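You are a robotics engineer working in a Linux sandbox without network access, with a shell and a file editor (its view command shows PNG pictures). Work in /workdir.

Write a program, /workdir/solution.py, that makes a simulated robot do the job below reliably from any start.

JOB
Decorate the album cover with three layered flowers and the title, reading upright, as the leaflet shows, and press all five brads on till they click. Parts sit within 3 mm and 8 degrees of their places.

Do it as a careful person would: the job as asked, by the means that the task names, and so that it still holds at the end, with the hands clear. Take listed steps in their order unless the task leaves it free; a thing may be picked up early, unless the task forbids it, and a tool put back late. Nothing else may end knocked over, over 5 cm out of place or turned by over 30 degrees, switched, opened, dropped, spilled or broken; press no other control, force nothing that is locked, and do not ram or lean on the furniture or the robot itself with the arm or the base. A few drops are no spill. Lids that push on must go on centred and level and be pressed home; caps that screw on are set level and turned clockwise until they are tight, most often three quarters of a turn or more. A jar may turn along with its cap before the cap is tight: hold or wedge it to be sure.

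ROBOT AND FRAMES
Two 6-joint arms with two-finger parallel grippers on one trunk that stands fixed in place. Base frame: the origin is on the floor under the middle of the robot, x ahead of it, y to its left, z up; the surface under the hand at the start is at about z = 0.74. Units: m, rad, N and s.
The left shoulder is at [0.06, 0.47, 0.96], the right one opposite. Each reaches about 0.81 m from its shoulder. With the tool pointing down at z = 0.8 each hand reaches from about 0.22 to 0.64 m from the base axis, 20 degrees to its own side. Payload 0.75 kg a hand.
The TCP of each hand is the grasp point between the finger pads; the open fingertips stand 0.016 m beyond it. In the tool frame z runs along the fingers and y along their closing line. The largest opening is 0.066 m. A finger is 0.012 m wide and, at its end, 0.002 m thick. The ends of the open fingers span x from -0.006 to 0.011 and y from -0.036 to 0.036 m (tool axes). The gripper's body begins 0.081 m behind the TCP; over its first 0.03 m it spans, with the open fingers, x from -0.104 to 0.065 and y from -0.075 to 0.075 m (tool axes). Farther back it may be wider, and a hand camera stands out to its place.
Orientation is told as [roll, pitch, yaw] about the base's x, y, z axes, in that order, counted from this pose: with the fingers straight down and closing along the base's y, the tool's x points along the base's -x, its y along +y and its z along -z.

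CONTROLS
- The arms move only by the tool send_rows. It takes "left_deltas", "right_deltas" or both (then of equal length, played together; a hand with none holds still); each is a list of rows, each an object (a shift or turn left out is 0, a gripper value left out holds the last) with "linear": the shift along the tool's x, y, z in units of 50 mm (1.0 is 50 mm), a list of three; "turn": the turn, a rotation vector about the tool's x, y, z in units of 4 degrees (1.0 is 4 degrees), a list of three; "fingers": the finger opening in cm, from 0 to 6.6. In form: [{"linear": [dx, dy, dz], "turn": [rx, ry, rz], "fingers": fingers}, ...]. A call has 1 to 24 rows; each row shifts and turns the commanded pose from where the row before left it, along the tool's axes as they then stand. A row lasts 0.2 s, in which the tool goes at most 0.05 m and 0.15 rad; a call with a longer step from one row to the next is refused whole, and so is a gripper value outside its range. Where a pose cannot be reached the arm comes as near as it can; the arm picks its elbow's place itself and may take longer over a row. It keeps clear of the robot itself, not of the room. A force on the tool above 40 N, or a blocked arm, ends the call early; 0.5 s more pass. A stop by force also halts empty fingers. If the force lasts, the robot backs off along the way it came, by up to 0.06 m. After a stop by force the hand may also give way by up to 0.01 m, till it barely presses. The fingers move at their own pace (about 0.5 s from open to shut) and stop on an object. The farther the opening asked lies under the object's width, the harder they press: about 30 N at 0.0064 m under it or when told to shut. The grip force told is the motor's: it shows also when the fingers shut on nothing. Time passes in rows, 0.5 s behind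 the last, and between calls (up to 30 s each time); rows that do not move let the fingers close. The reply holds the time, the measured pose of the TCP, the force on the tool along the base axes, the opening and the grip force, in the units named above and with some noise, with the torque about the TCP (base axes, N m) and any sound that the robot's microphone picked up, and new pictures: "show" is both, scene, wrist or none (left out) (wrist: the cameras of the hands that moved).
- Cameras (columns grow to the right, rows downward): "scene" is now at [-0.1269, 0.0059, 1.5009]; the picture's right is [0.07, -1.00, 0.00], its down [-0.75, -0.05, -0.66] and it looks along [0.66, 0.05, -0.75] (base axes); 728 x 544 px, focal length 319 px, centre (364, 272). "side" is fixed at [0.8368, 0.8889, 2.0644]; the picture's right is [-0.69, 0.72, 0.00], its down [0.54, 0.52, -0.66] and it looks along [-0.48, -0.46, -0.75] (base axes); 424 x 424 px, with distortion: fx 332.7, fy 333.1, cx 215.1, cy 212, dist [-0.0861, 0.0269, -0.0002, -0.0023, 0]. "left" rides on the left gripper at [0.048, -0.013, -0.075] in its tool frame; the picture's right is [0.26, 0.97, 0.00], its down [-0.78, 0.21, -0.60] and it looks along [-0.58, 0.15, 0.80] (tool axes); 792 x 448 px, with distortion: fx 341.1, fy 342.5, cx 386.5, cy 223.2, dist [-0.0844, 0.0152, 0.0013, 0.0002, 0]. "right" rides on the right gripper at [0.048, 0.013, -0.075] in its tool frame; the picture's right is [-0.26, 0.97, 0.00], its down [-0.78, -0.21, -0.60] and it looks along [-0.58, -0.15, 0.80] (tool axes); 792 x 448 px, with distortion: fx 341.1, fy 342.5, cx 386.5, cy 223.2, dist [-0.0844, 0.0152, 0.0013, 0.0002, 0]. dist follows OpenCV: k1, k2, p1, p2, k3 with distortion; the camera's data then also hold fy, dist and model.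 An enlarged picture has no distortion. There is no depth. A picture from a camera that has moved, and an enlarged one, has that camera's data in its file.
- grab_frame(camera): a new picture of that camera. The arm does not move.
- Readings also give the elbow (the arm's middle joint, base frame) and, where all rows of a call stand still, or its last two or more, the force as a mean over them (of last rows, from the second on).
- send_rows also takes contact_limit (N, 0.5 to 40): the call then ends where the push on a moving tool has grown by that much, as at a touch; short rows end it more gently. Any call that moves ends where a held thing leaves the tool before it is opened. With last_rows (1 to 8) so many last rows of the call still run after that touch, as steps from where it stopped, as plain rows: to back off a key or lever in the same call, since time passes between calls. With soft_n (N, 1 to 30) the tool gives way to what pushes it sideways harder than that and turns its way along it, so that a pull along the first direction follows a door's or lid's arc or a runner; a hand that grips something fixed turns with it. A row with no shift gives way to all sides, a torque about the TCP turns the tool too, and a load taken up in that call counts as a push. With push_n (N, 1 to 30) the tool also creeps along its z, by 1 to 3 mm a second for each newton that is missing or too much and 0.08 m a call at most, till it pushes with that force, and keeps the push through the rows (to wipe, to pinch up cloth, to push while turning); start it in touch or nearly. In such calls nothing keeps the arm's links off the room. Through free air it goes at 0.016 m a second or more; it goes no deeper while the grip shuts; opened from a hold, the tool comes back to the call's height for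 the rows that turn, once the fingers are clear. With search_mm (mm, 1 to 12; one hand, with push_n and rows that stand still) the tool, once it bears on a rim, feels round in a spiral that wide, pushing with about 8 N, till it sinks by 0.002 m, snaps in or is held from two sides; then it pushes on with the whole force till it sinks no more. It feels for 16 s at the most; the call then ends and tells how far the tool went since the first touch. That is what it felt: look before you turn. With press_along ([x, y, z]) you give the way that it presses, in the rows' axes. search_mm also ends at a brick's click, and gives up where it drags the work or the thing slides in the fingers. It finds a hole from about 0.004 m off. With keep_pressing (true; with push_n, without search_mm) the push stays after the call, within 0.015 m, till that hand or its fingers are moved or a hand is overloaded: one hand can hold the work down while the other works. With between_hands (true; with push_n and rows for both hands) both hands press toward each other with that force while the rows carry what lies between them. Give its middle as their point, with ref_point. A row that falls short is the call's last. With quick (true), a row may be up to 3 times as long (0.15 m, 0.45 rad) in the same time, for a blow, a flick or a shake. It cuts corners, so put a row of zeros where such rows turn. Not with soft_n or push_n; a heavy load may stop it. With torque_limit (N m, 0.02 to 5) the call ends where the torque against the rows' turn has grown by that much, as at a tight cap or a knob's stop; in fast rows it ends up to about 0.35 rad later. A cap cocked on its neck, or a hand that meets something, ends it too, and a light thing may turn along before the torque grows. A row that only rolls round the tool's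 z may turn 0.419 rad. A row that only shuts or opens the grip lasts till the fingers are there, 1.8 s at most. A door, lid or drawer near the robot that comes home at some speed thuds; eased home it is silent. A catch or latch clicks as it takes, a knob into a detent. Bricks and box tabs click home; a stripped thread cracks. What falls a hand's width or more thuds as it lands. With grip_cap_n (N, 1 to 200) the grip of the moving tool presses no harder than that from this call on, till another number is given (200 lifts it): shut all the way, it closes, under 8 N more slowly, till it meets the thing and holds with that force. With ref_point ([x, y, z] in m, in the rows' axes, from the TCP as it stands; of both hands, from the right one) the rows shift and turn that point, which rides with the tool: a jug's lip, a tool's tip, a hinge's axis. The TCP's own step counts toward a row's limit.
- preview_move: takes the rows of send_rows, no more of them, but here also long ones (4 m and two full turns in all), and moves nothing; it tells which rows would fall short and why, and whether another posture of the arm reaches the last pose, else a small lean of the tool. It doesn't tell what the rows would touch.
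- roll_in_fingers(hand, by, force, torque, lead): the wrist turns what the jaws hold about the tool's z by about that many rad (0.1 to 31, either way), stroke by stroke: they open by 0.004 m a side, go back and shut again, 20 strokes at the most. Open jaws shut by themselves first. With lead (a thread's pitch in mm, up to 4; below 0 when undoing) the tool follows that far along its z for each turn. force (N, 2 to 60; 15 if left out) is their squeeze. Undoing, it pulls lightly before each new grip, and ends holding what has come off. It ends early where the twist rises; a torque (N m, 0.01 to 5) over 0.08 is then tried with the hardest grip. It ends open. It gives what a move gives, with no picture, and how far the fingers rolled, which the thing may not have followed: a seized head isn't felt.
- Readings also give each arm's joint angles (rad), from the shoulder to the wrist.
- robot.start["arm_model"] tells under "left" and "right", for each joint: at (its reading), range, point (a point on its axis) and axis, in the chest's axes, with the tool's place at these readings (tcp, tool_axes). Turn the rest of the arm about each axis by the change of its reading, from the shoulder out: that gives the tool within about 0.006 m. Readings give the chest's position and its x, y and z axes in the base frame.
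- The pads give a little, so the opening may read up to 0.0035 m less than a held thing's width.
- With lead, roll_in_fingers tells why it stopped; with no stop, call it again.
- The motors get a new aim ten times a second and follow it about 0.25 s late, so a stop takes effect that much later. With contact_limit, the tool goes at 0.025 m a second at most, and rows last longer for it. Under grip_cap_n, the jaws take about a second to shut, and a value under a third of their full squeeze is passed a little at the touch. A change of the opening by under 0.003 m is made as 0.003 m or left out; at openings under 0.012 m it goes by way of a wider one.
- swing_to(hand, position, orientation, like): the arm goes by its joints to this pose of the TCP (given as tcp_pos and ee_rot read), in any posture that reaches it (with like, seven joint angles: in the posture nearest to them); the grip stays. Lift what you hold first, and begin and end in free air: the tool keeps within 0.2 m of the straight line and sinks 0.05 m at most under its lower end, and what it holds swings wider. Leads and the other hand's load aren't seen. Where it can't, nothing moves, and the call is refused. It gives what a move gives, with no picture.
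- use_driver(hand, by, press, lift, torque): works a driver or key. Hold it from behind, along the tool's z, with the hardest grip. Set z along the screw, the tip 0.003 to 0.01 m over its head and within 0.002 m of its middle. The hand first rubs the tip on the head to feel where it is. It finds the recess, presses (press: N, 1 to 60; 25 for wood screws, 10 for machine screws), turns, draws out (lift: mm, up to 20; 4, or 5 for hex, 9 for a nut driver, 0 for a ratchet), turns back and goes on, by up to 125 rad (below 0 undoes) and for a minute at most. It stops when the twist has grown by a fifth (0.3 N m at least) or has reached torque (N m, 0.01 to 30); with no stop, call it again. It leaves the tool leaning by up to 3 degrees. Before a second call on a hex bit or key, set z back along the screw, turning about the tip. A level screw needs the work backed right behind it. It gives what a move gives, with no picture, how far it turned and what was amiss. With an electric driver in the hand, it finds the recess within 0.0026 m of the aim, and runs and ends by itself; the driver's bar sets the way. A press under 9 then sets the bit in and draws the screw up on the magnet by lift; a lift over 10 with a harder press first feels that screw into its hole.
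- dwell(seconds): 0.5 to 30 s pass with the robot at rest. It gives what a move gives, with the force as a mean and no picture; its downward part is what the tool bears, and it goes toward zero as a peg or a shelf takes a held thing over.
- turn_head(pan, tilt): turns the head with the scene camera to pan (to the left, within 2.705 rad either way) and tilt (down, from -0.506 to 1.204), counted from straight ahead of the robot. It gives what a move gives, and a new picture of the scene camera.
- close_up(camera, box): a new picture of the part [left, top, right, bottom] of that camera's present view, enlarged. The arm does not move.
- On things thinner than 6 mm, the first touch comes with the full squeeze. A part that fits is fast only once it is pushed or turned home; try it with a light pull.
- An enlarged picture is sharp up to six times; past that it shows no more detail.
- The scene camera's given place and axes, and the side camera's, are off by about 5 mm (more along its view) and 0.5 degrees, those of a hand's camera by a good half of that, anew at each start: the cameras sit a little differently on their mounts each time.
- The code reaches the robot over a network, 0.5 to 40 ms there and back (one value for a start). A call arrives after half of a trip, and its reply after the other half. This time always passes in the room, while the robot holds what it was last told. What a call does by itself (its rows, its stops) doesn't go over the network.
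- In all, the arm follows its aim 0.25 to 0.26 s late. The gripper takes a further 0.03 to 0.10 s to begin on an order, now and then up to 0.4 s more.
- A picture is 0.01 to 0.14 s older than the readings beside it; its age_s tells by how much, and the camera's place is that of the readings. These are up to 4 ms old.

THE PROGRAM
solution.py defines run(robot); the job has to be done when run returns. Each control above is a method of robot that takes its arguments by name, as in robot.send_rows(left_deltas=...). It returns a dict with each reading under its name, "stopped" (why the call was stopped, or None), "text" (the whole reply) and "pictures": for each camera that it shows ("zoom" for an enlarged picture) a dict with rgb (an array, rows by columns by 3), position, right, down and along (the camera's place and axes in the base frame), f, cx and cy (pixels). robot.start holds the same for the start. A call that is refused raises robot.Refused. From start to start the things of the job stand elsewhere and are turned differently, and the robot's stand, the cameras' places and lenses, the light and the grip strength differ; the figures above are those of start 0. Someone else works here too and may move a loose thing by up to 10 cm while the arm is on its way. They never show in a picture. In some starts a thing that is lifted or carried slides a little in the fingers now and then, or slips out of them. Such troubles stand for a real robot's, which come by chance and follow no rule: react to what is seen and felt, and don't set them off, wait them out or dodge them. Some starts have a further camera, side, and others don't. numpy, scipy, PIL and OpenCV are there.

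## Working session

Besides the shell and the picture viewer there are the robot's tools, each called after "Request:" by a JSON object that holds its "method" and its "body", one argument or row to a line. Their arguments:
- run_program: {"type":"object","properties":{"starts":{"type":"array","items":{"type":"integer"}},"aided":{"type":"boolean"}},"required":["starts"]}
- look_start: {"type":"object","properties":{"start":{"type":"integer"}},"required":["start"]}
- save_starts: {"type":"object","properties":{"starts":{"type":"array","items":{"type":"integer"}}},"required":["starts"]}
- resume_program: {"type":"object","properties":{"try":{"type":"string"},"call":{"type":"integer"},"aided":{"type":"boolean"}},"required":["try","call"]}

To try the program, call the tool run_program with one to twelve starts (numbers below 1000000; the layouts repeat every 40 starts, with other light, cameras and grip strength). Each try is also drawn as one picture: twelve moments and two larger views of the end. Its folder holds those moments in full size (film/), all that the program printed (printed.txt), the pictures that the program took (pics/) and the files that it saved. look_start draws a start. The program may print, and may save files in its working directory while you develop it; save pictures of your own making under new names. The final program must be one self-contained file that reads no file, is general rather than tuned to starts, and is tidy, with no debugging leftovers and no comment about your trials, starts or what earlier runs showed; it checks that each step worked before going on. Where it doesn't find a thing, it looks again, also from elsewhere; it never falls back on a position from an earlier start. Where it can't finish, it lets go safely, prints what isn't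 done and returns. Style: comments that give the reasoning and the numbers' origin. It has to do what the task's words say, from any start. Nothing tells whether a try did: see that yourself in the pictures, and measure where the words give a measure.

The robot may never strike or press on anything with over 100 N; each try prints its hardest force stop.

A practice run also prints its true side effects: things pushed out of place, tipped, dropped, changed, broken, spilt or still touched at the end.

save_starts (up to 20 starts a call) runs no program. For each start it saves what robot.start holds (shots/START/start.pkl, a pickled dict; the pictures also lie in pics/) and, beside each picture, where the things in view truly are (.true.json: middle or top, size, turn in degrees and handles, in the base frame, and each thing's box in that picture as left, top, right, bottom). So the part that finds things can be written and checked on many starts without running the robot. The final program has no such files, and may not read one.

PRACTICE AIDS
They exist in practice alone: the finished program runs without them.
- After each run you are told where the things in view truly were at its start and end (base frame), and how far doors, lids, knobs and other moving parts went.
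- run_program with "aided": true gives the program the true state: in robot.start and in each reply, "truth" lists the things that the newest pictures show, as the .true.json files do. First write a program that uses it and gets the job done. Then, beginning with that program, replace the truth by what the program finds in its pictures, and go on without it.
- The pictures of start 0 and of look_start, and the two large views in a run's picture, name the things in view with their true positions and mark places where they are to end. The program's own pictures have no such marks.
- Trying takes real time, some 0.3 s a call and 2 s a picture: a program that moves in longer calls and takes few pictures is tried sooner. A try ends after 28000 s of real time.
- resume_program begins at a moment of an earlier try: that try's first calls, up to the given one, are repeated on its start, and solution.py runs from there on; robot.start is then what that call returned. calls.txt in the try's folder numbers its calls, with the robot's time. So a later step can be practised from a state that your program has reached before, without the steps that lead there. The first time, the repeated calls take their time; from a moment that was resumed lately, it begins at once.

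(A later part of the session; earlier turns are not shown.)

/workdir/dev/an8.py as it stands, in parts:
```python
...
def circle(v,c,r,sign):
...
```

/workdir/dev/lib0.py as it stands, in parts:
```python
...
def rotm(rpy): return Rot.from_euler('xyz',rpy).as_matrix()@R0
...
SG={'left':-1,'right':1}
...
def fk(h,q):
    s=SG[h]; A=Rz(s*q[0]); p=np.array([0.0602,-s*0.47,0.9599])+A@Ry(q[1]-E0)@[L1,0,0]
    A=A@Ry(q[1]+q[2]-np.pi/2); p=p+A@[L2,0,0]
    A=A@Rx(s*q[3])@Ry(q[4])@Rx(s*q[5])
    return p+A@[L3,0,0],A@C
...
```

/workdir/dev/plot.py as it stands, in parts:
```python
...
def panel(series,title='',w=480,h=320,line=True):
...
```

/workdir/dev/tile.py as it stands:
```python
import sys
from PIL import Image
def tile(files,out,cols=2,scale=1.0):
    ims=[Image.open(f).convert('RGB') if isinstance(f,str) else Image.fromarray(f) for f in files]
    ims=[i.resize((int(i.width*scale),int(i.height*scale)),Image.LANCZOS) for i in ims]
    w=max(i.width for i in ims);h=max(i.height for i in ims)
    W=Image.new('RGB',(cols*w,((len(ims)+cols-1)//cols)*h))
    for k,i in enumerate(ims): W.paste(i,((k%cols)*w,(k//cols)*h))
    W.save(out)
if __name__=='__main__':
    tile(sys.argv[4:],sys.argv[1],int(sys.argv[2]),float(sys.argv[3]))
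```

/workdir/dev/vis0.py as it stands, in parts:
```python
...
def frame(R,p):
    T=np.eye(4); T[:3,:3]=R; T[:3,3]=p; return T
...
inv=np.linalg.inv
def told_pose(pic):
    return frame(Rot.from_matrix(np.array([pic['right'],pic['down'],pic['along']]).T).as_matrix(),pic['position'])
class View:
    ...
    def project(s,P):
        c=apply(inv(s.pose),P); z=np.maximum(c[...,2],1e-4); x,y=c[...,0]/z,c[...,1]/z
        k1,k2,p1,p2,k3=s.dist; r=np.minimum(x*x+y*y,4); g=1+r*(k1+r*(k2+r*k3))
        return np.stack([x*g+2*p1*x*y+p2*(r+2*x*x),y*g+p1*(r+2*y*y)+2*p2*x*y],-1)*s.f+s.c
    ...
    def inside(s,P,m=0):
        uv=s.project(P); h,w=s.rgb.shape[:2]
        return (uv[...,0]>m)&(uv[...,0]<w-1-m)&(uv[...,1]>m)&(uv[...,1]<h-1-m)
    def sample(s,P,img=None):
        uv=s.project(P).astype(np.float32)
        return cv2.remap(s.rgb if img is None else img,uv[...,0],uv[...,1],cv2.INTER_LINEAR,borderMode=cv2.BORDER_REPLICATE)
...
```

View /workdir/view/a.png

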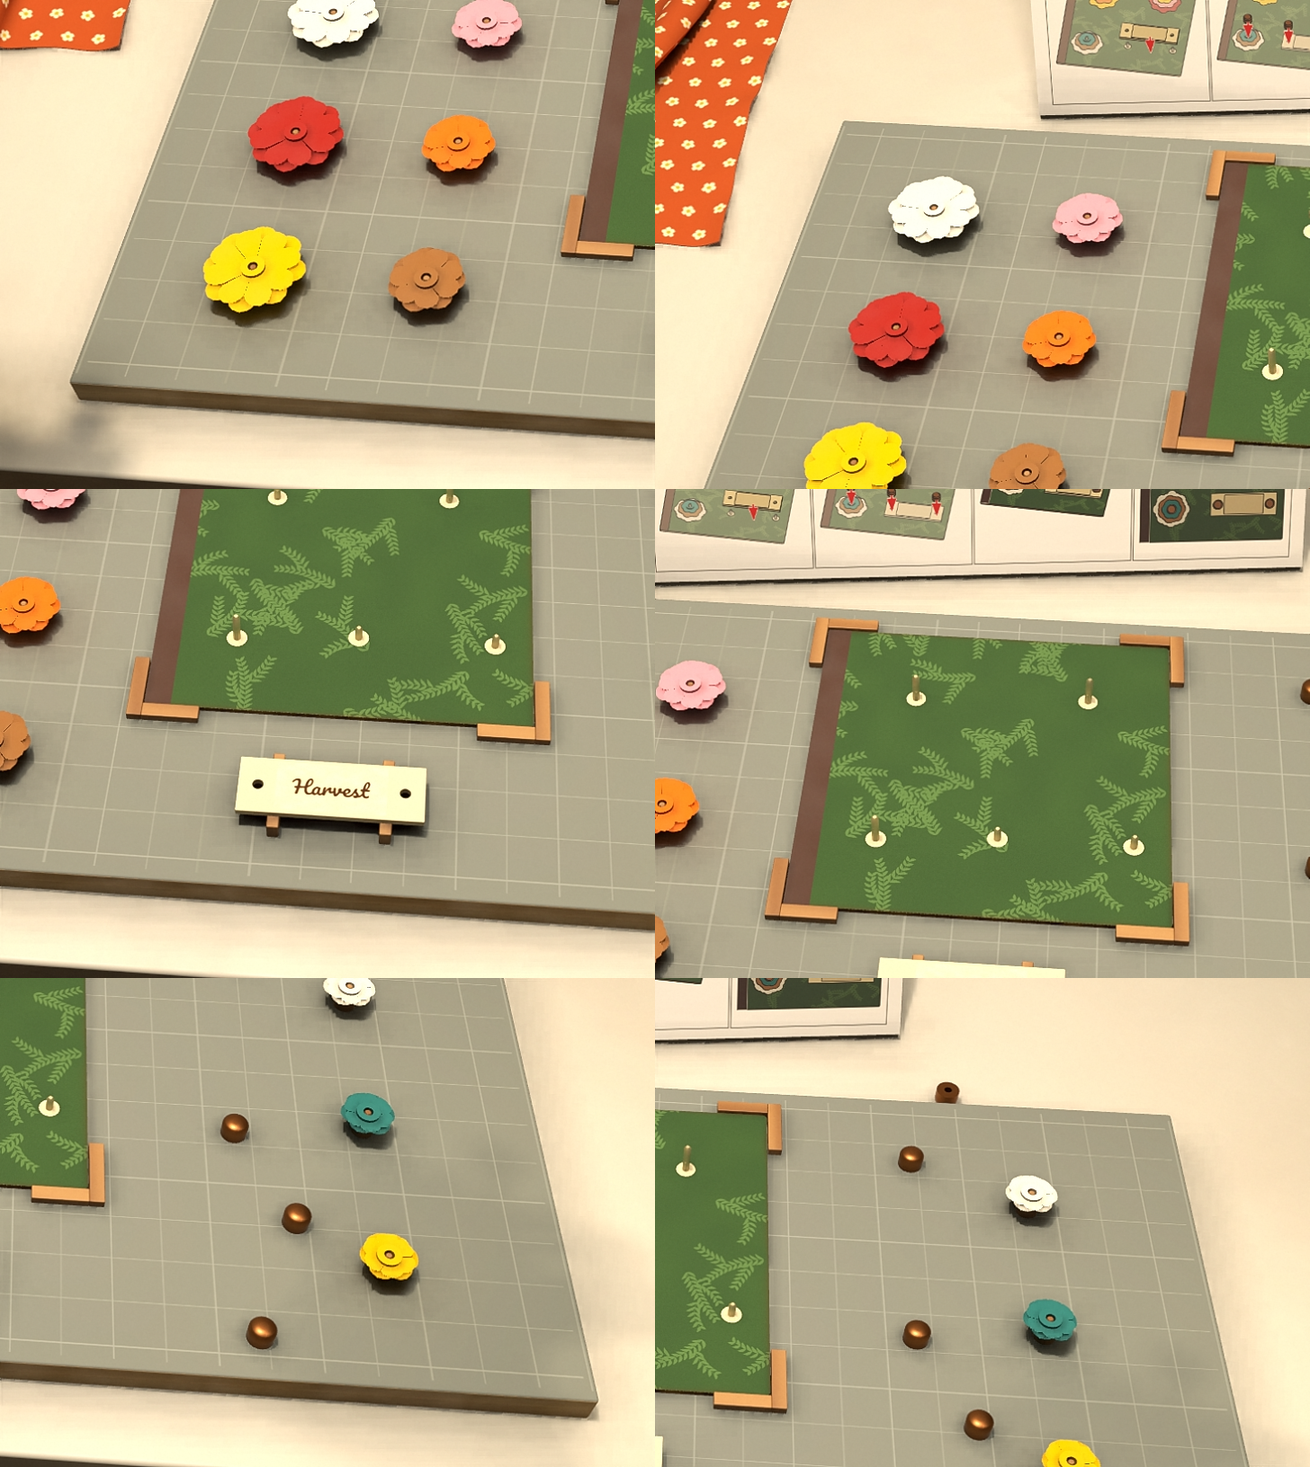

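View /workdir/view/b.png

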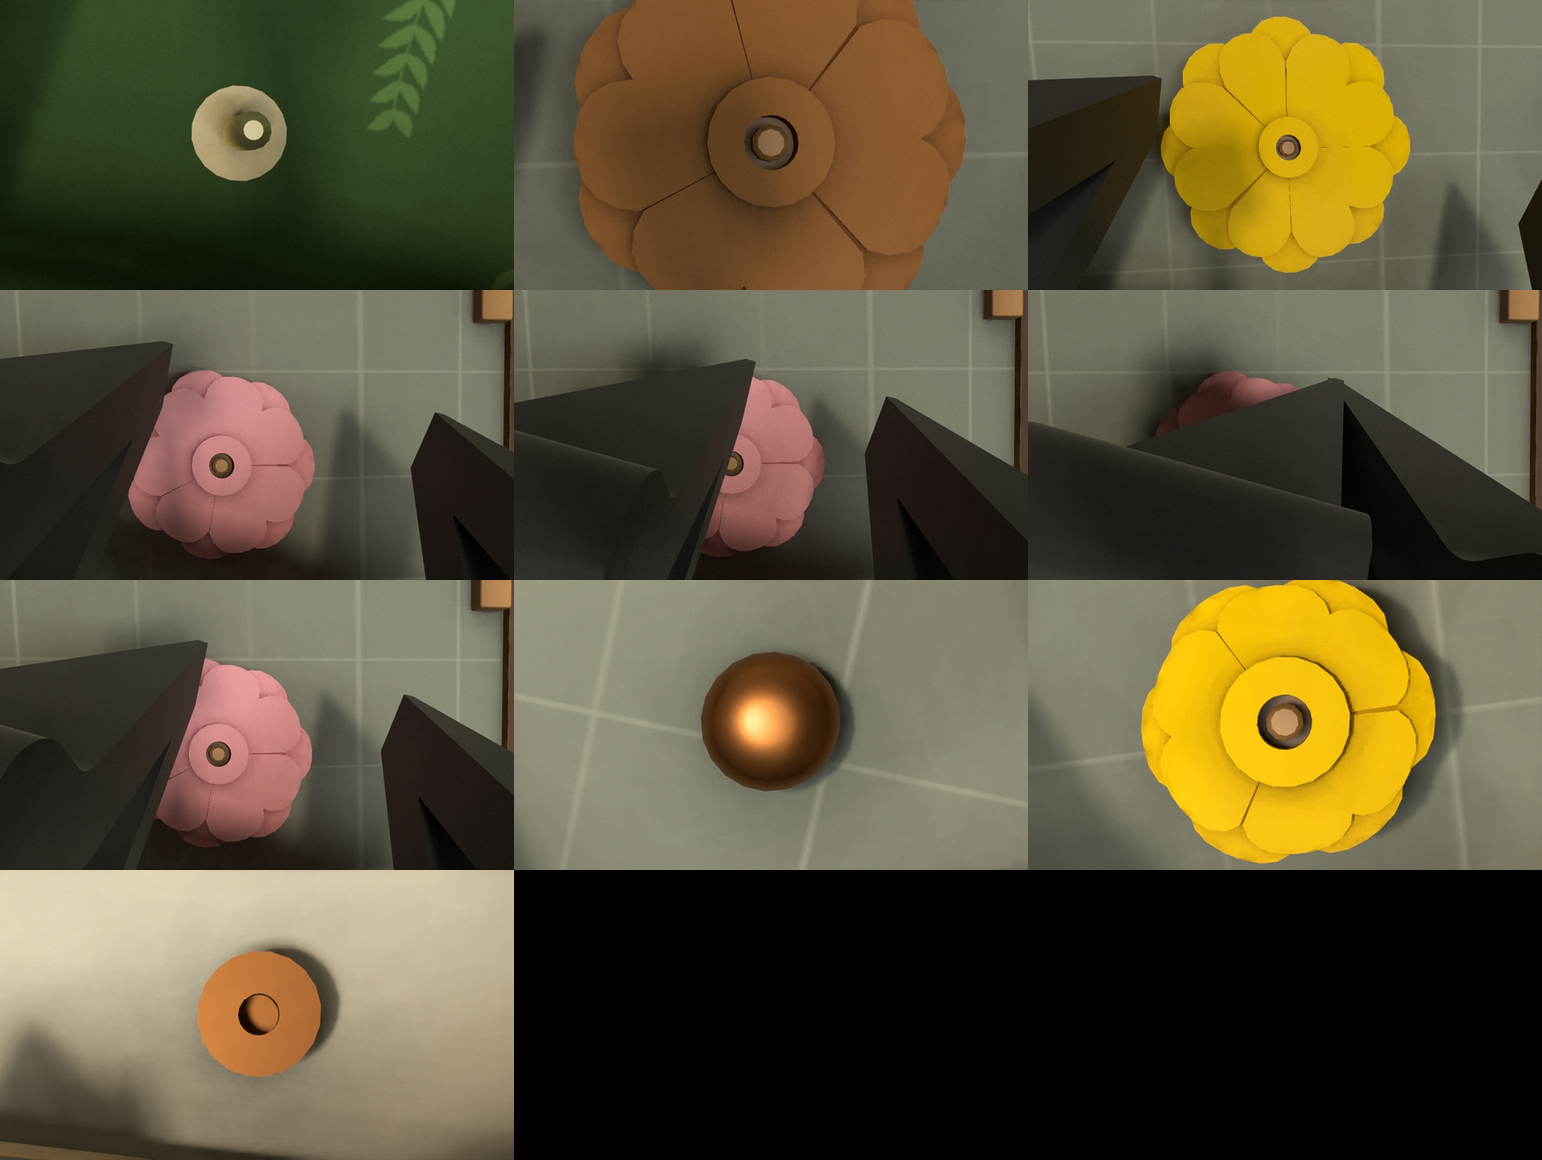

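```bash
cd /workdir; cat > dev/an10.py <<'EOF'
exec(open('dev/lib0.py').read()); exec(open('dev/vis0.py').read())
import sys; sys.path.insert(0,'dev')
from tile import tile
from plot import panel
from scipy.optimize import least_squares
from scipy.ndimage import map_coordinates, gaussian_filter1d
L=pickle.load(open('runs/009_start0/log.pkl','rb'))
def XX(pic,st,h): return inv(frame(rotm(st[h+'_ee_rot']),st[h+'_tcp_pos']))@told_pose(pic)
# fingers
def lines(w,g):
    wid,th,top,out,bot,gap,iny=g; Ls=[]
    for s in(-1,1):
        y=s*(w+gap)/2; A=np.array([wid,y,0]); Bc=np.array([0,y,0]); Cc=A+[0,s*th,0]
        Ls+=[(A,Bc),(Cc,Cc+.02*np.array([top,s*out,-1])),(Bc,Bc+.015*np.array([-bot,s*iny,-1])),(A,A+.015*np.array([top,s*iny,-1]))]
    return Ls
D=[d for d in L if d['tag']=='fingers']; D=[D[0],D[1],D[3]]
VV=[(View(d['pictures']['zoom'],XX(d['pictures']['zoom'],d['state'],'left')),d['state']['left_width']) for d in D]
print([w for v,w in VV])
v,w=VV[0]
def perp(v,l,p):
    a,b=v.project(l[0]),v.project(l[1]); d=(b-a)/np.linalg.norm(b-a); return d[0]*(p[1]-a[1])-d[1]*(p[0]-a[0])
sc=np.array([1e-3]*3+[1e-3,1e-3,1,1,1,1e-3,1]); x0=np.array([-2,0,16,10,1.3,.3,.42,.29,0,0]); sg=np.array([3,3,3,1,.5,.1,.2,.1,1,.05])
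def f(x):
    t=x[:3]*1e-3; Ls=[(a+t,b+t) for a,b in lines(w,(x*sc)[3:])]
    r=[v.project(Ls[0][0])-[266,84],v.project(Ls[1][0])-[252,79],v.project(Ls[0][1])-[250,178],v.project(Ls[4][0])-[670,189],v.project(Ls[4][1])-[633,274],
       [perp(v,Ls[1],(0,106)),perp(v,Ls[2],(199,313)),perp(v,Ls[5],(791,263)),perp(v,Ls[6],(656,446))],(x-x0)/sg]
    return np.concatenate(r)
r=least_squares(f,x0); x=r.x; print(x.round(3),r.fun.round(1))
for i in (20,28,30): d=L[i]; VV.append((View(d['pictures']['left'],XX(d['pictures']['left'],d['state'],'left')),d['state']['left_width']))
print([w for v,w in VV])
for it in range(4):
    obs=[]
    for n,(v,w) in enumerate(VV):
        g=np.log(v.rgb.astype(np.float32).mean(2)+10); R=(8 if it<2 else 4) if n<3 else 3
        for k,(a,b) in enumerate(lines(w,(x*sc)[3:])):
            if k==3: continue
            uv=v.project(x[:3]*1e-3+a+(b-a)*np.linspace(.1,.9,20)[:,None]); d=uv[-1]-uv[0]; nn=np.array([-d[1],d[0]])/np.linalg.norm(d)
            s=np.arange(-R,R,.1)
            for p in uv:
                if not(10<p[0]<780 and 10<p[1]<438): continue
                e=np.abs(gaussian_filter1d(map_coordinates(g,(p+s[:,None]*nn)[:,::-1].T,order=1),8,order=1))
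                obs.append((n,k,p+s[e.argmax()]*nn))
    def f(x):
        LL=[[(a+x[:3]*1e-3,b+x[:3]*1e-3) for a,b in lines(w,(x*sc)[3:])] for v,w in VV]; out=[]
        for n in range(len(VV)):
            for k in range(8):
                P=np.array([p for a,b,p in obs if a==n and b==k])
                if len(P): out.append(perp(VV[n][0],LL[n][k],P.T))
        return np.concatenate(out+[(x-x0)/sg*.3])
    r=least_squares(f,x,loss='cauchy',f_scale=.7); x=r.x; print(x.round(3),np.median(np.abs(r.fun)))
ims=[]
for v,w in VV[:4]:
    im=(255*(v.rgb/255.)**.6).astype(np.uint8)
    for a,b in lines(w,(x*sc)[3:]):
        for p in v.project(x[:3]*1e-3+a+(b-a)*np.linspace(0,1,12)[:,None]): cv2.circle(im,tuple(p.round().astype(int).tolist()),1,(255,0,0),-1)
    ims.append(im)
tile(ims,'view/a.png',2)
EOF
python dev/an10.py; cat dev/plot.py; python - <<'EOF'
exec(open('/workdir/dev/lib0.py').read())
E=[]
for s in range(40):
    st=pickle.load(open(f'/workdir/shots/{s}/start.pkl','rb'))
    for h in SG: E.append(fk(h,np.delete(st[h+'_joint angles'],2))[0]-st[h+'_tcp_pos'])
print(np.abs(E).max(0)); print(st.keys())
EOF
```

```text
[0.0399, 0.0201, 0.03]
[-0.808  2.172 18.072  9.723  1.224 -0.043  1.097  0.312 -0.394  0.071] [-0.9  1.  -0.2  2.6 -1.5  2.1 -0.3 -2.  -0.1 -2.6  1.9  0.2  4.3  0.1  0.4  0.7  0.7 -0.3 -0.2 -3.4  3.4  0.2 -0.4  1.4]
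[0.0399, 0.0201, 0.03, 0.0661, 0.0661, 0.0661]
[-0.454  1.939 16.874  9.563  2.652 -0.008  1.037  0.352 -0.725  0.099] 0.7476846445493652
[-0.486  1.953 16.945 10.004  0.742 -0.004  1.138  0.355 -0.709  0.1  ] 0.7930368005446571
[-0.409  1.927 16.799  9.965  0.928  0.02   1.047  0.355 -0.746  0.1  ] 0.7864813825306411
[-0.435  1.936 16.853  9.953  0.989  0.041  0.971  0.356 -0.734  0.1  ] 0.7928848348241233
import numpy as np, cv2
COL=[(200,0,0),(0,140,0),(0,0,220),(180,120,0),(150,0,150),(0,150,150),(90,90,90)]
def panel(series,title='',w=480,h=320,line=True):
    im=np.full((h,w,3),255,np.uint8)
    X=np.concatenate([np.asarray(s[0],float) for s in series]);Y=np.concatenate([np.asarray(s[1],float) for s in series])
    x0,x1,y0,y1=np.nanmin(X),np.nanmax(X),np.nanmin(Y),np.nanmax(Y)
    if y1==y0:y1+=1
    if x1==x0:x1+=1
    f=lambda x,y:(int(40+(x-x0)/(x1-x0)*(w-50)),int(h-22-(y-y0)/(y1-y0)*(h-42)))
    def ticks(a,b):
        s=10**np.floor(np.log10((b-a)/2)); s*= 1 if (b-a)/s<8 else 2 if (b-a)/s<15 else 5
        return np.arange(np.ceil(a/s),np.floor(b/s)+1)*s
    for t in ticks(x0,x1): cv2.line(im,f(t,y0),f(t,y1),(225,)*3); cv2.putText(im,f'{t:g}',(f(t,y0)[0]-8,h-6),0,0.35,(0,0,0))
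    for t in ticks(y0,y1): cv2.line(im,f(x0,t),f(x1,t),(225,)*3); cv2.putText(im,f'{t:.4g}',(2,f(x0,t)[1]+3),0,0.35,(0,0,0))
    for k,s in enumerate(series):
        P=[f(x,y) for x,y in zip(*s[:2]) if np.isfinite(y)]
        for a,b in zip(P,P[1:]):
            if line: cv2.line(im,a,b,COL[k%7],1,cv2.LINE_AA)
        for a in P: cv2.circle(im,a,2,COL[k%7],-1)
    cv2.putText(im,title,(45,14),0,0.45,(0,0,0)); return im
[0.00064534 0.00056946 0.00094388]
dict_keys(['stopped', 'text', 'time_s', 'left_tcp_pos', 'left_ee_rot', 'left_force', 'left_wrist_torque', 'left_width', 'left_gripper_force', 'left_joint angles', 'left_elbow', 'right_tcp_pos', 'right_ee_rot', 'right_force', 'right_wrist_torque', 'right_width', 'right_gripper_force', 'right_joint angles', 'right_elbow', 'chest position', 'chest axes', 'head pan, tilt', 'pictures', 'arm_model'])
```

View /workdir/view/a.png

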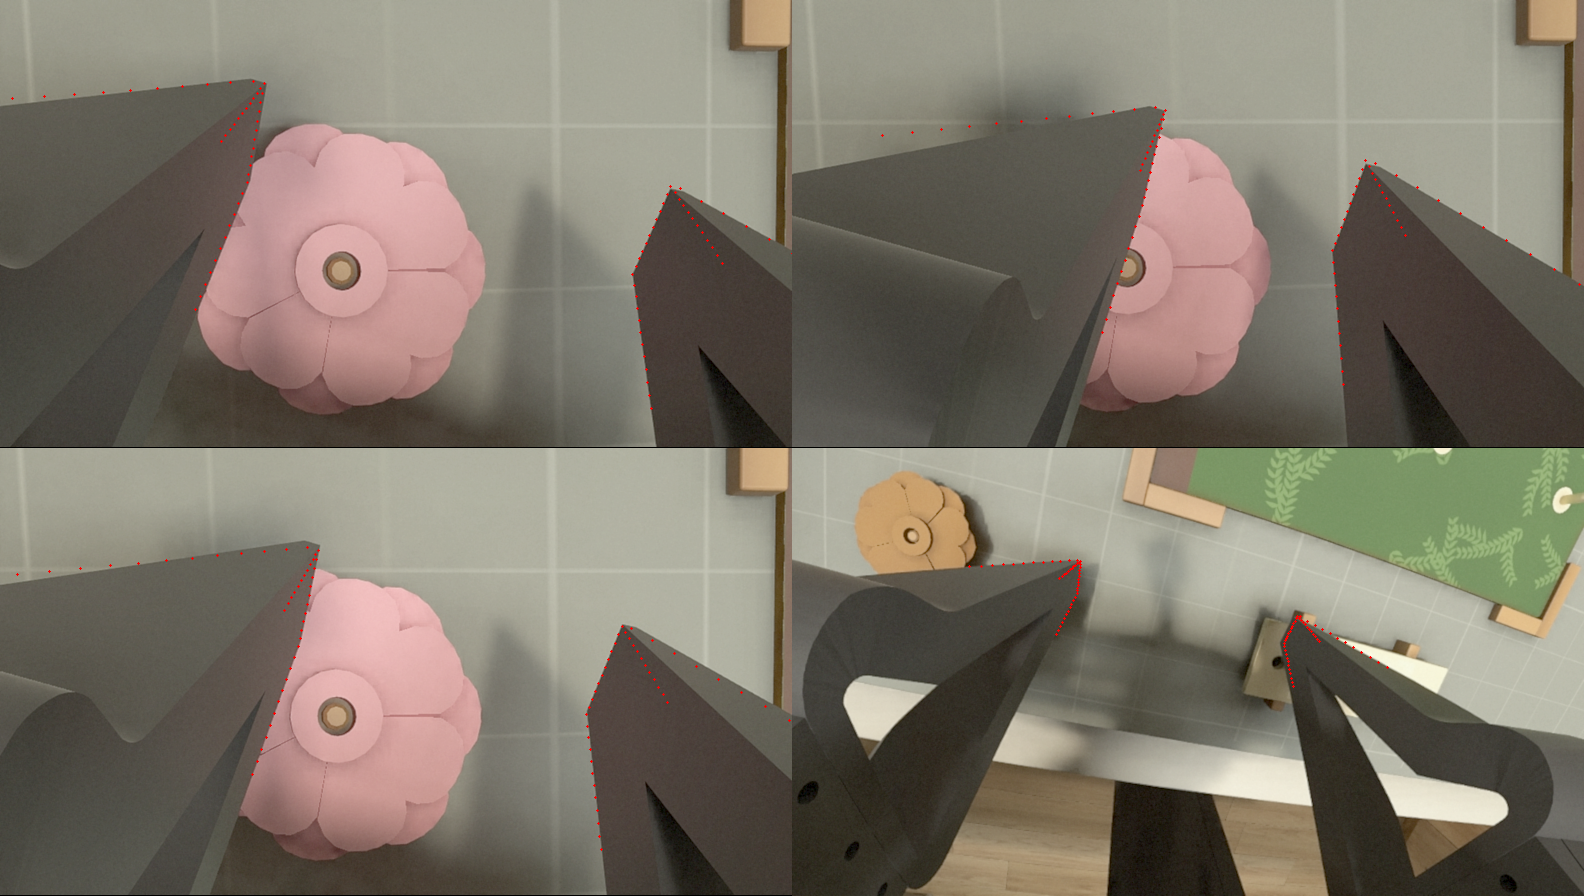

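```bash
cd /workdir; python - <<'EOF'
s=open('dev/an10.py').read()
s=s.replace("(x-x0)/sg]\n    return np.concatenate(r)","(x-x0)/sg*.1,[perp(VV[n][0],[p+t for p in lines(VV[n][1],(x*sc)[3:])[1]],pp) for n,pp in((1,(0,174)),(2,(0,137)))]]\n    return np.concatenate(r)")
s+='''
ims=ims[:2]
for i,c,R,n in((23,[-.1,.175],19.5,7),(26,[-.1,.265],26,8),(35,[.08,.175],19.5,7),(57,[-.1,-.25],14,6)):
    d=L[i]; v=View(d['pictures']['zoom'],d.get('seen',L[i-1].get('seen')))
    th=np.radians(np.arange(0,360,1.)); u=np.c_[np.cos(th),np.sin(th),0*th]
    def prof(c,r0,r1,z):
        rr=np.arange(r0,r1,.02); P=np.r_[c,z]+u[:,None]*rr[None,:,None]/1000
        im=np.log(v.sample(P).astype(float)+10); ok=v.inside(P[:,-60])
        if r0>8: im=im[...,:1]-im[...,2:]
        e=np.linalg.norm(gaussian_filter1d(im,4,axis=1,order=1),axis=2); return np.where(ok,rr[e.argmax(1)],np.nan)
    c=np.array(c)
    for it in range(3):
        r=prof(c,5,7,.017); xx=least_squares(lambda x:r-x[2]-u[:,:2]@x[:2],[0,0,6],loss='cauchy',f_scale=.05).x; c=c+xx[:2]/1000
    print(c*1000,xx[2])
    r=prof(c,R*.7,R+1.5,.0145); ims.append(panel([(np.degrees(th),r)],str(i),792,300)); ims.append(panel([(np.degrees(th)%(360/n),r)],str(i),792,300,line=False))
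tile(ims,'view/a.png',2,.8)
'''
open('dev/an10.py','w').write(s)
EOF
python dev/an10.py
```

```text
[0.0399, 0.0201, 0.03]
[ 15.269  -2.526 -13.612   6.471   0.857  -0.333   1.905   0.327 -13.767   0.076] [-0.4  0.5 -0.5  1.9 -1.1  2.2  0.2 -2.5  0.2 -2.6 -0.9  0.   2.7  0.   0.6 -0.1 -1.  -0.4 -0.1 -0.6  0.7  0.  -1.4  0.2 -5.   8.1]
[0.0399, 0.0201, 0.03, 0.0661, 0.0661, 0.0661]
[ 15.027  -2.5   -13.532   6.289   2.315  -0.291   1.724   0.313 -13.741   0.077] 1.4577145730945915
[ 14.987  -2.483 -13.429   5.81    3.521  -0.266   1.669   0.358 -13.696   0.098] 1.3841681370534742
[ 14.952  -2.458 -13.316   5.817   3.37   -0.275   1.692   0.384 -13.661   0.109] 1.1535384264991375
[ 14.915  -2.426 -13.152   5.827   3.221  -0.274   1.703   0.405 -13.599   0.113] 1.1292067983111753
[-99.34112342 175.18221749] 6.168911002571037
[-99.3872005  265.20267636] 6.177963661588931
[ 80.85956269 175.32230156] 6.181218822539369
[ -99.35162079 -249.99865566] 6.1775672823259224
```

View /workdir/view/a.png

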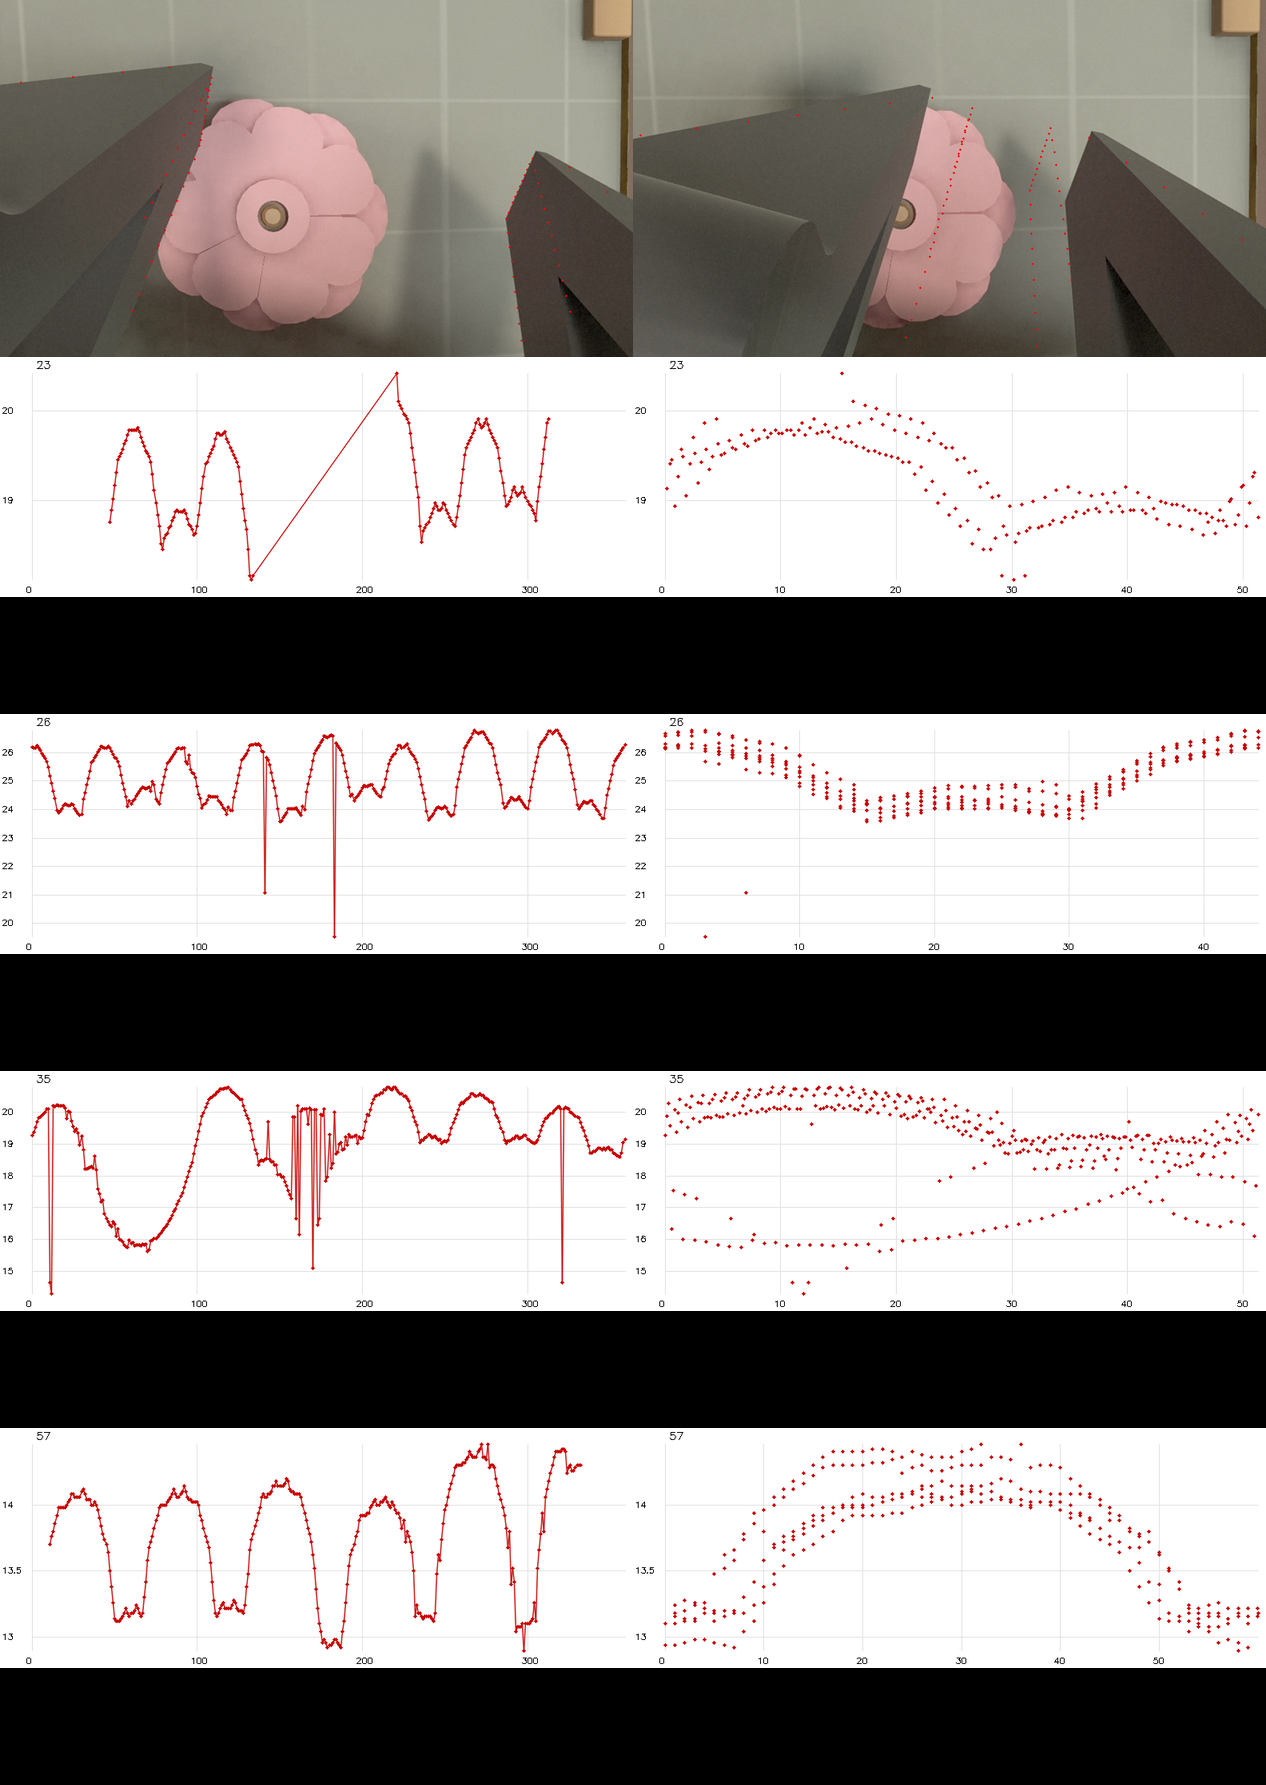

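```bash
cd /workdir; python - <<'EOF'
s=open('dev/an10.py').read()
s=s[:s.index('\nims=ims[:2]')]
s=s.replace("wid,th,top,out,bot,gap,iny=g; Ls=[]\n    for s in(-1,1):","wid,th,top,out,bot,gap,iny,top2,out2,bot2,dx=g; Ls=[]\n    for s in(-1,1):\n        if s>0: top,out,bot=top2,out2,bot2")
s=s.replace("A=np.array([wid,y,0]); Bc=np.array([0,y,0])","A=np.array([wid+s*dx,y,0]); Bc=np.array([s*dx,y,0])")
s=s.replace("1e-3,1]); x0=np.array([-2,0,16,10,1.3,.3,.42,.29,0,0]); sg=np.array([3,3,3,1,.5,.1,.2,.1,1,.05])","1e-3,1,1,1,1,1e-3]); x0=np.array([-.4,1.9,16.8,10,1.3,.3,.42,.29,-.5,0,.3,.42,.29,0]); sg=np.array([1,1,1,1,.5,.2,.3,.1,.2,.05,.2,.3,.1,.5])")
s=s.replace("(x-x0)/sg*.1","(x-x0)/sg")
s=s.replace("for v,w in VV[:4]:","for v,w in VV[:2]:")
open('dev/an10.py','w').write(s)
EOF
python dev/an10.py
```

```text
[0.0399, 0.0201, 0.03]
[-0.577  2.195 17.589  9.667  1.313  0.234  0.378  0.246 -0.549  0.063  0.177  0.33   0.298 -0.215] [ 0.2 -0.8 -0.2  0.5 -0.4  0.4 -0.1  0.4  0.2 -0.4 -3.   0.1  0.   0.  -0.2  0.3  0.8 -0.3  0.  -0.3 -0.1 -0.4 -0.2  1.3 -0.6 -0.3  0.1 -0.4 -2.1  5.1]
[0.0399, 0.0201, 0.03, 0.0661, 0.0661, 0.0661]
[-1.155  2.254 18.827  9.838  1.639  0.236  0.359  0.19  -0.237  0.084  0.189  0.288  0.327 -0.06 ] 0.7205129711668139
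[-1.555  2.389 19.791 10.179  0.905  0.225  0.387  0.137  0.026  0.077  0.164  0.361  0.313 -0.041] 0.8431708103827362
[-1.581  2.414 19.948 10.02   1.089  0.235  0.363  0.136  0.069  0.076  0.177  0.367  0.313 -0.081] 0.8638686376607216
[-1.672  2.451 20.204 10.017  1.13   0.236  0.357  0.119  0.14   0.073  0.176  0.394  0.307 -0.094] 0.8298260534547273
```

View /workdir/view/a.png

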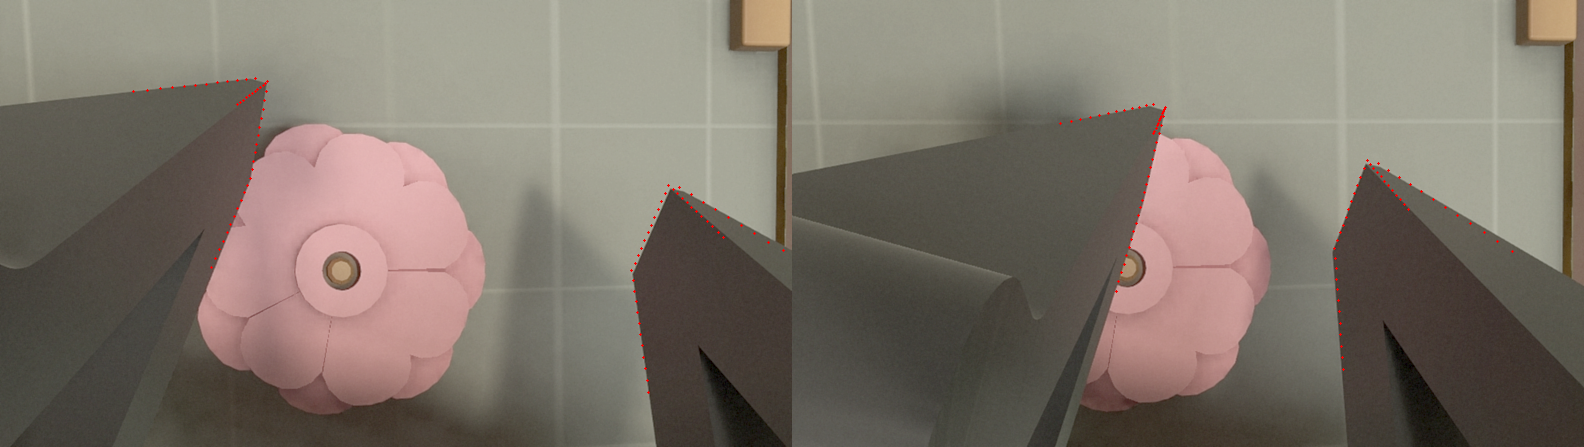

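```bash
cd /workdir; cat > dev/an11.py <<'EOF'
exec(open('dev/lib0.py').read()); exec(open('dev/vis0.py').read())
import sys; sys.path.insert(0,'dev')
from tile import tile
L=pickle.load(open('runs/009_start0/log.pkl','rb'))
def XX(pic,st,h): return inv(frame(rotm(st[h+'_ee_rot']),st[h+'_tcp_pos']))@told_pose(pic)
ims=[]
for s in(-1,1):
  for i in (32,34,35,44,38):
    d=L[i]; pic=list(d['pictures'].values())[0]; v=View(pic,XX(pic,d['state'],'left')); w=d['state']['left_width']
    X,Y=np.meshgrid(np.arange(16,-8,-.05),np.arange(-7,7,.05),indexing='ij')
    im=v.sample(np.stack([X/1000,Y/1000+s*w/2+.002,0*X+.017],-1)); im=(255*(im/255.)**.5).astype(np.uint8)
    for k in range(0,480,20): im[k,::4]=(255,0,0) if k==320 else 255
    for k in range(0,280,20): im[::4,k]=(255,0,0) if k==140 else 255
    ims.append(im)
    if s>0: print(w,{k:pic[k] for k in pic if k!='rgb'})
tile(ims,'view/a.png',5)
EOF
python dev/an11.py
```

```text
0.0661 {'position': array([0.5507, 0.216 , 0.9111]), 'right': array([-0.0303, -0.99  ,  0.1376]), 'down': array([-0.9904,  0.0483,  0.1295]), 'along': array([-0.1349, -0.1325, -0.982 ]), 'f': 341.1, 'cx': 386.5, 'cy': 223.2, 'fy': 342.5, 'dist': array([-0.0844,  0.0152,  0.0013,  0.0002,  0.    ]), 'model': 'radial', 'age_s': 0.049}
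0.0399 {'position': array([0.5509, 0.2155, 0.9112]), 'right': array([-0.0321, -0.9899,  0.1377]), 'down': array([-0.9905,  0.0499,  0.1279]), 'along': array([-0.1336, -0.1323, -0.9822]), 'f': 341.1, 'cx': 386.5, 'cy': 223.2, 'fy': 342.5, 'dist': array([-0.0844,  0.0152,  0.0013,  0.0002,  0.    ]), 'model': 'radial', 'age_s': 0.051}
0.0399 {'position': array([0.5509, 0.2155, 0.9112]), 'right': array([-0.0323, -0.9899,  0.1377]), 'down': array([-0.9905,  0.0502,  0.1278]), 'along': array([-0.1335, -0.1324, -0.9822]), 'f': 1055.0, 'cx': 433.3, 'cy': 390.7, 'age_s': 0.023}
0.03 {'position': array([0.551 , 0.2146, 0.9109]), 'right': array([-0.0318, -0.9902,  0.1366]), 'down': array([-0.9902,  0.0499,  0.1302]), 'along': array([-0.1358, -0.1311, -0.982 ]), 'f': 1055.0, 'cx': 433.3, 'cy': 390.7, 'age_s': 0.054}
0.0201 {'position': array([0.5508, 0.2145, 0.9112]), 'right': array([-0.0367, -0.9898,  0.1373]), 'down': array([-0.9901,  0.0546,  0.1296]), 'along': array([-0.1357, -0.1312, -0.982 ]), 'f': 1055.0, 'cx': 433.3, 'cy': 390.7, 'age_s': 0.035}
```

View /workdir/view/a.png

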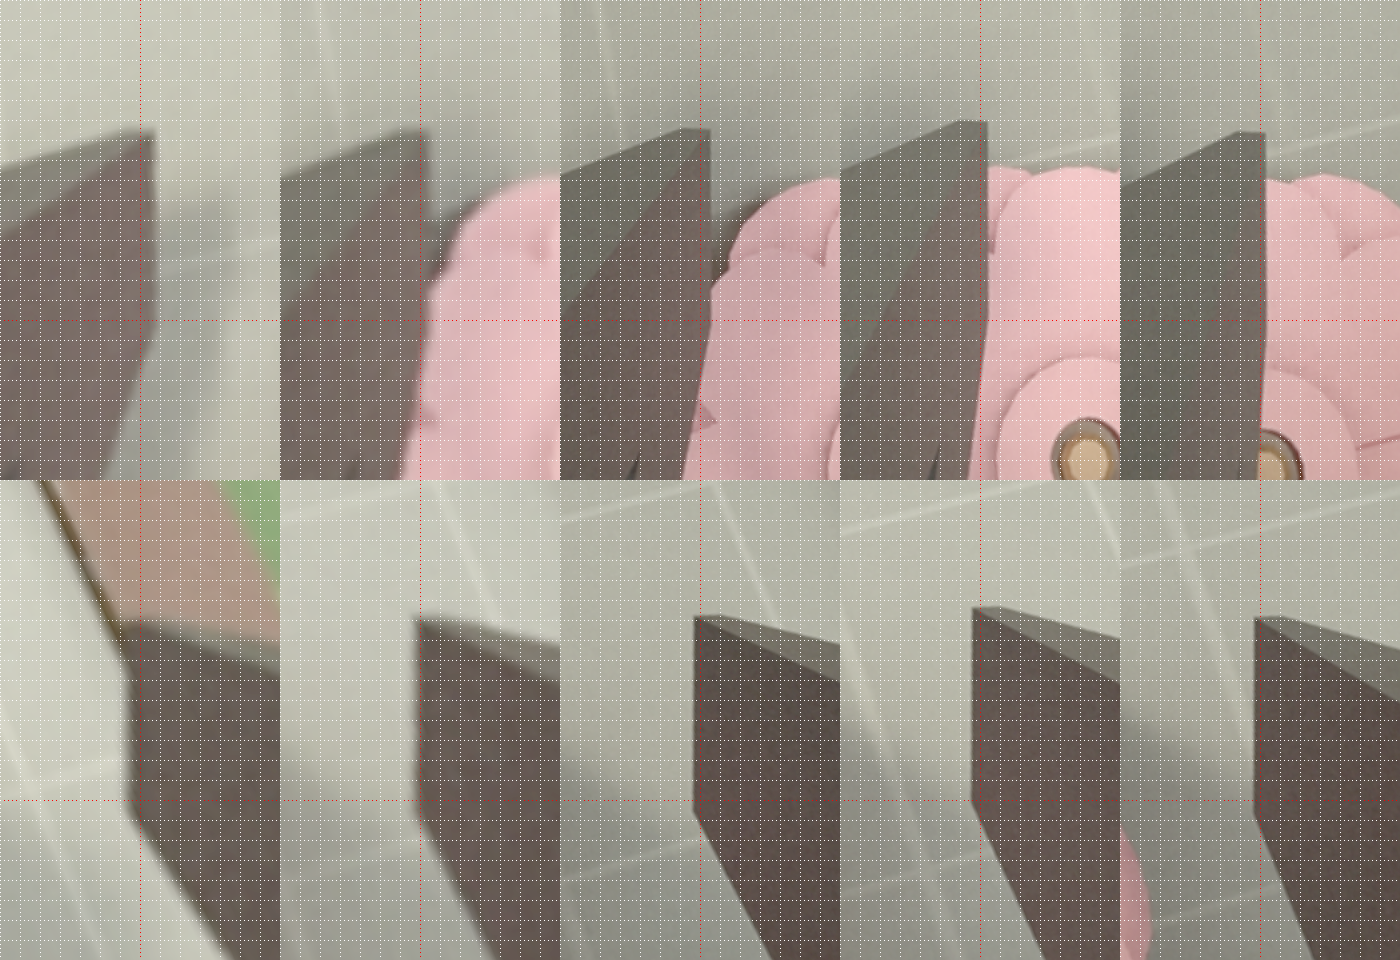

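```bash
cd /workdir; python - <<'EOF'
s=open('dev/an10.py').read()
s=s.replace("# fingers\n","st0=pickle.load(open('shots/0/start.pkl','rb')); X0=XX(st0['pictures']['left'],st0,'left'); XX=lambda *a:X0\n")
open('dev/an10.py','w').write(s)
EOF
python dev/an10.py; python -c "
import pickle
L=pickle.load(open('runs/009_start0/log.pkl','rb'))
for i in(33,34,35): print(L[i].keys(),L[i]['text'][:900])
"
```

```text
[0.0399, 0.0201, 0.03]
[ 3.215  1.043 18.688  9.7    1.32   0.206  0.433  0.245 -0.49   0.063  0.175  0.329  0.301 -0.218] [ 0.4 -0.9 -0.1  0.5 -0.4  0.6 -0.2  0.4  0.1 -0.3  0.1  0.1  0.   0.   3.6 -0.9  1.9 -0.3  0.  -0.5  0.  -0.5  0.   1.3 -0.6 -0.3  0.1 -0.4  0.1 -0.2]
[0.0399, 0.0201, 0.03, 0.0661, 0.0661, 0.0661]
[ 2.661  1.136 19.425  9.986  1.881  0.219  0.396  0.379 -0.31   0.105  0.187  0.388  0.377 -0.091] 0.2307875704012936
[ 2.674  1.148 19.488 10.028  1.496  0.207  0.427  0.379 -0.289  0.104  0.187  0.485  0.371 -0.161] 0.22812384729873614
[ 2.689  1.145 19.475  9.999  1.561  0.21   0.419  0.384 -0.293  0.104  0.188  0.479  0.372 -0.159] 0.20437692430559906
[ 2.676  1.147 19.485 10.008  1.562  0.211  0.416  0.38  -0.289  0.104  0.188  0.479  0.371 -0.159] 0.2093765075027001
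dict_keys(['stopped', 'text', 'time_s', 'left_tcp_pos', 'left_ee_rot', 'left_force', 'left_mean force', 'left_wrist_torque', 'left_width', 'left_gripper_force', 'left_joint angles', 'left_elbow', 'right_tcp_pos', 'right_ee_rot', 'right_force', 'right_mean force', 'right_wrist_torque', 'right_width', 'right_gripper_force', 'right_joint angles', 'right_elbow', "left joints allow a turn about the tool's z of", 'chest position', 'chest axes', 'head pan, tilt', 'truth', 'pictures', 'tag', 'cmd', 'state']) time_s: 38.4
left_tcp_pos: [0.5454, 0.2039, 0.8225]
left_ee_rot: [0.011, 0.527, 2.889]
left_force: [-2.1, 1.8, 2.1]
left_mean force: [-2.56, 1.77, 1.46]
left_wrist_torque: [0.03, 0.13, 0.04]
left_width: 0.0399
left_gripper_force: 0.0
left_joint angles: [0.552, 0.592, 0.0, 1.625, -0.333, 0.435, -2.578]
left_elbow: [0.245, 0.3561, 1.1761]
right_tcp_pos: [0.2992, -0.3972, 0.9492]
right_ee_rot: [-0.01, 0.171, 3.136]
right_force: [0.2, 1.5, -1.0]
right_mean force: [1.42, 0.73, -0.62]
right_wrist_torque: [0.01, 0.02, 0.02]
right_width: 0.0661
right_gripper_force: 0.1
right_joint angles: [0.332, -0.394, 0.0, 2.354, -0.054, 1.018, -2.78]
right_elbow: [0.003, -0.49, 1.2599]
left joints allow a turn about the tool's z of: [0.524, -5.585]
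chest position: [0.0002, -0.0, 0.9599]
chest axes: [[1.0, 0.0, 0.0], [0.0, 1.0, 0.0], [0.0, 0.0, 1.0]]
head pan, tilt: [0.073, 0.853]
dict_keys(['stopped', 'text', 'taken', 'truth', 'pictures', 'tag', 'cmd', 'state', 'seen']) taken
dict_keys(['stopped', 'text', '3.09 times; it has an f, cx and cy of its own', 'truth', 'pictures', 'tag', 'cmd', 'state']) 3.09 times; it has an f, cx and cy of its own
```

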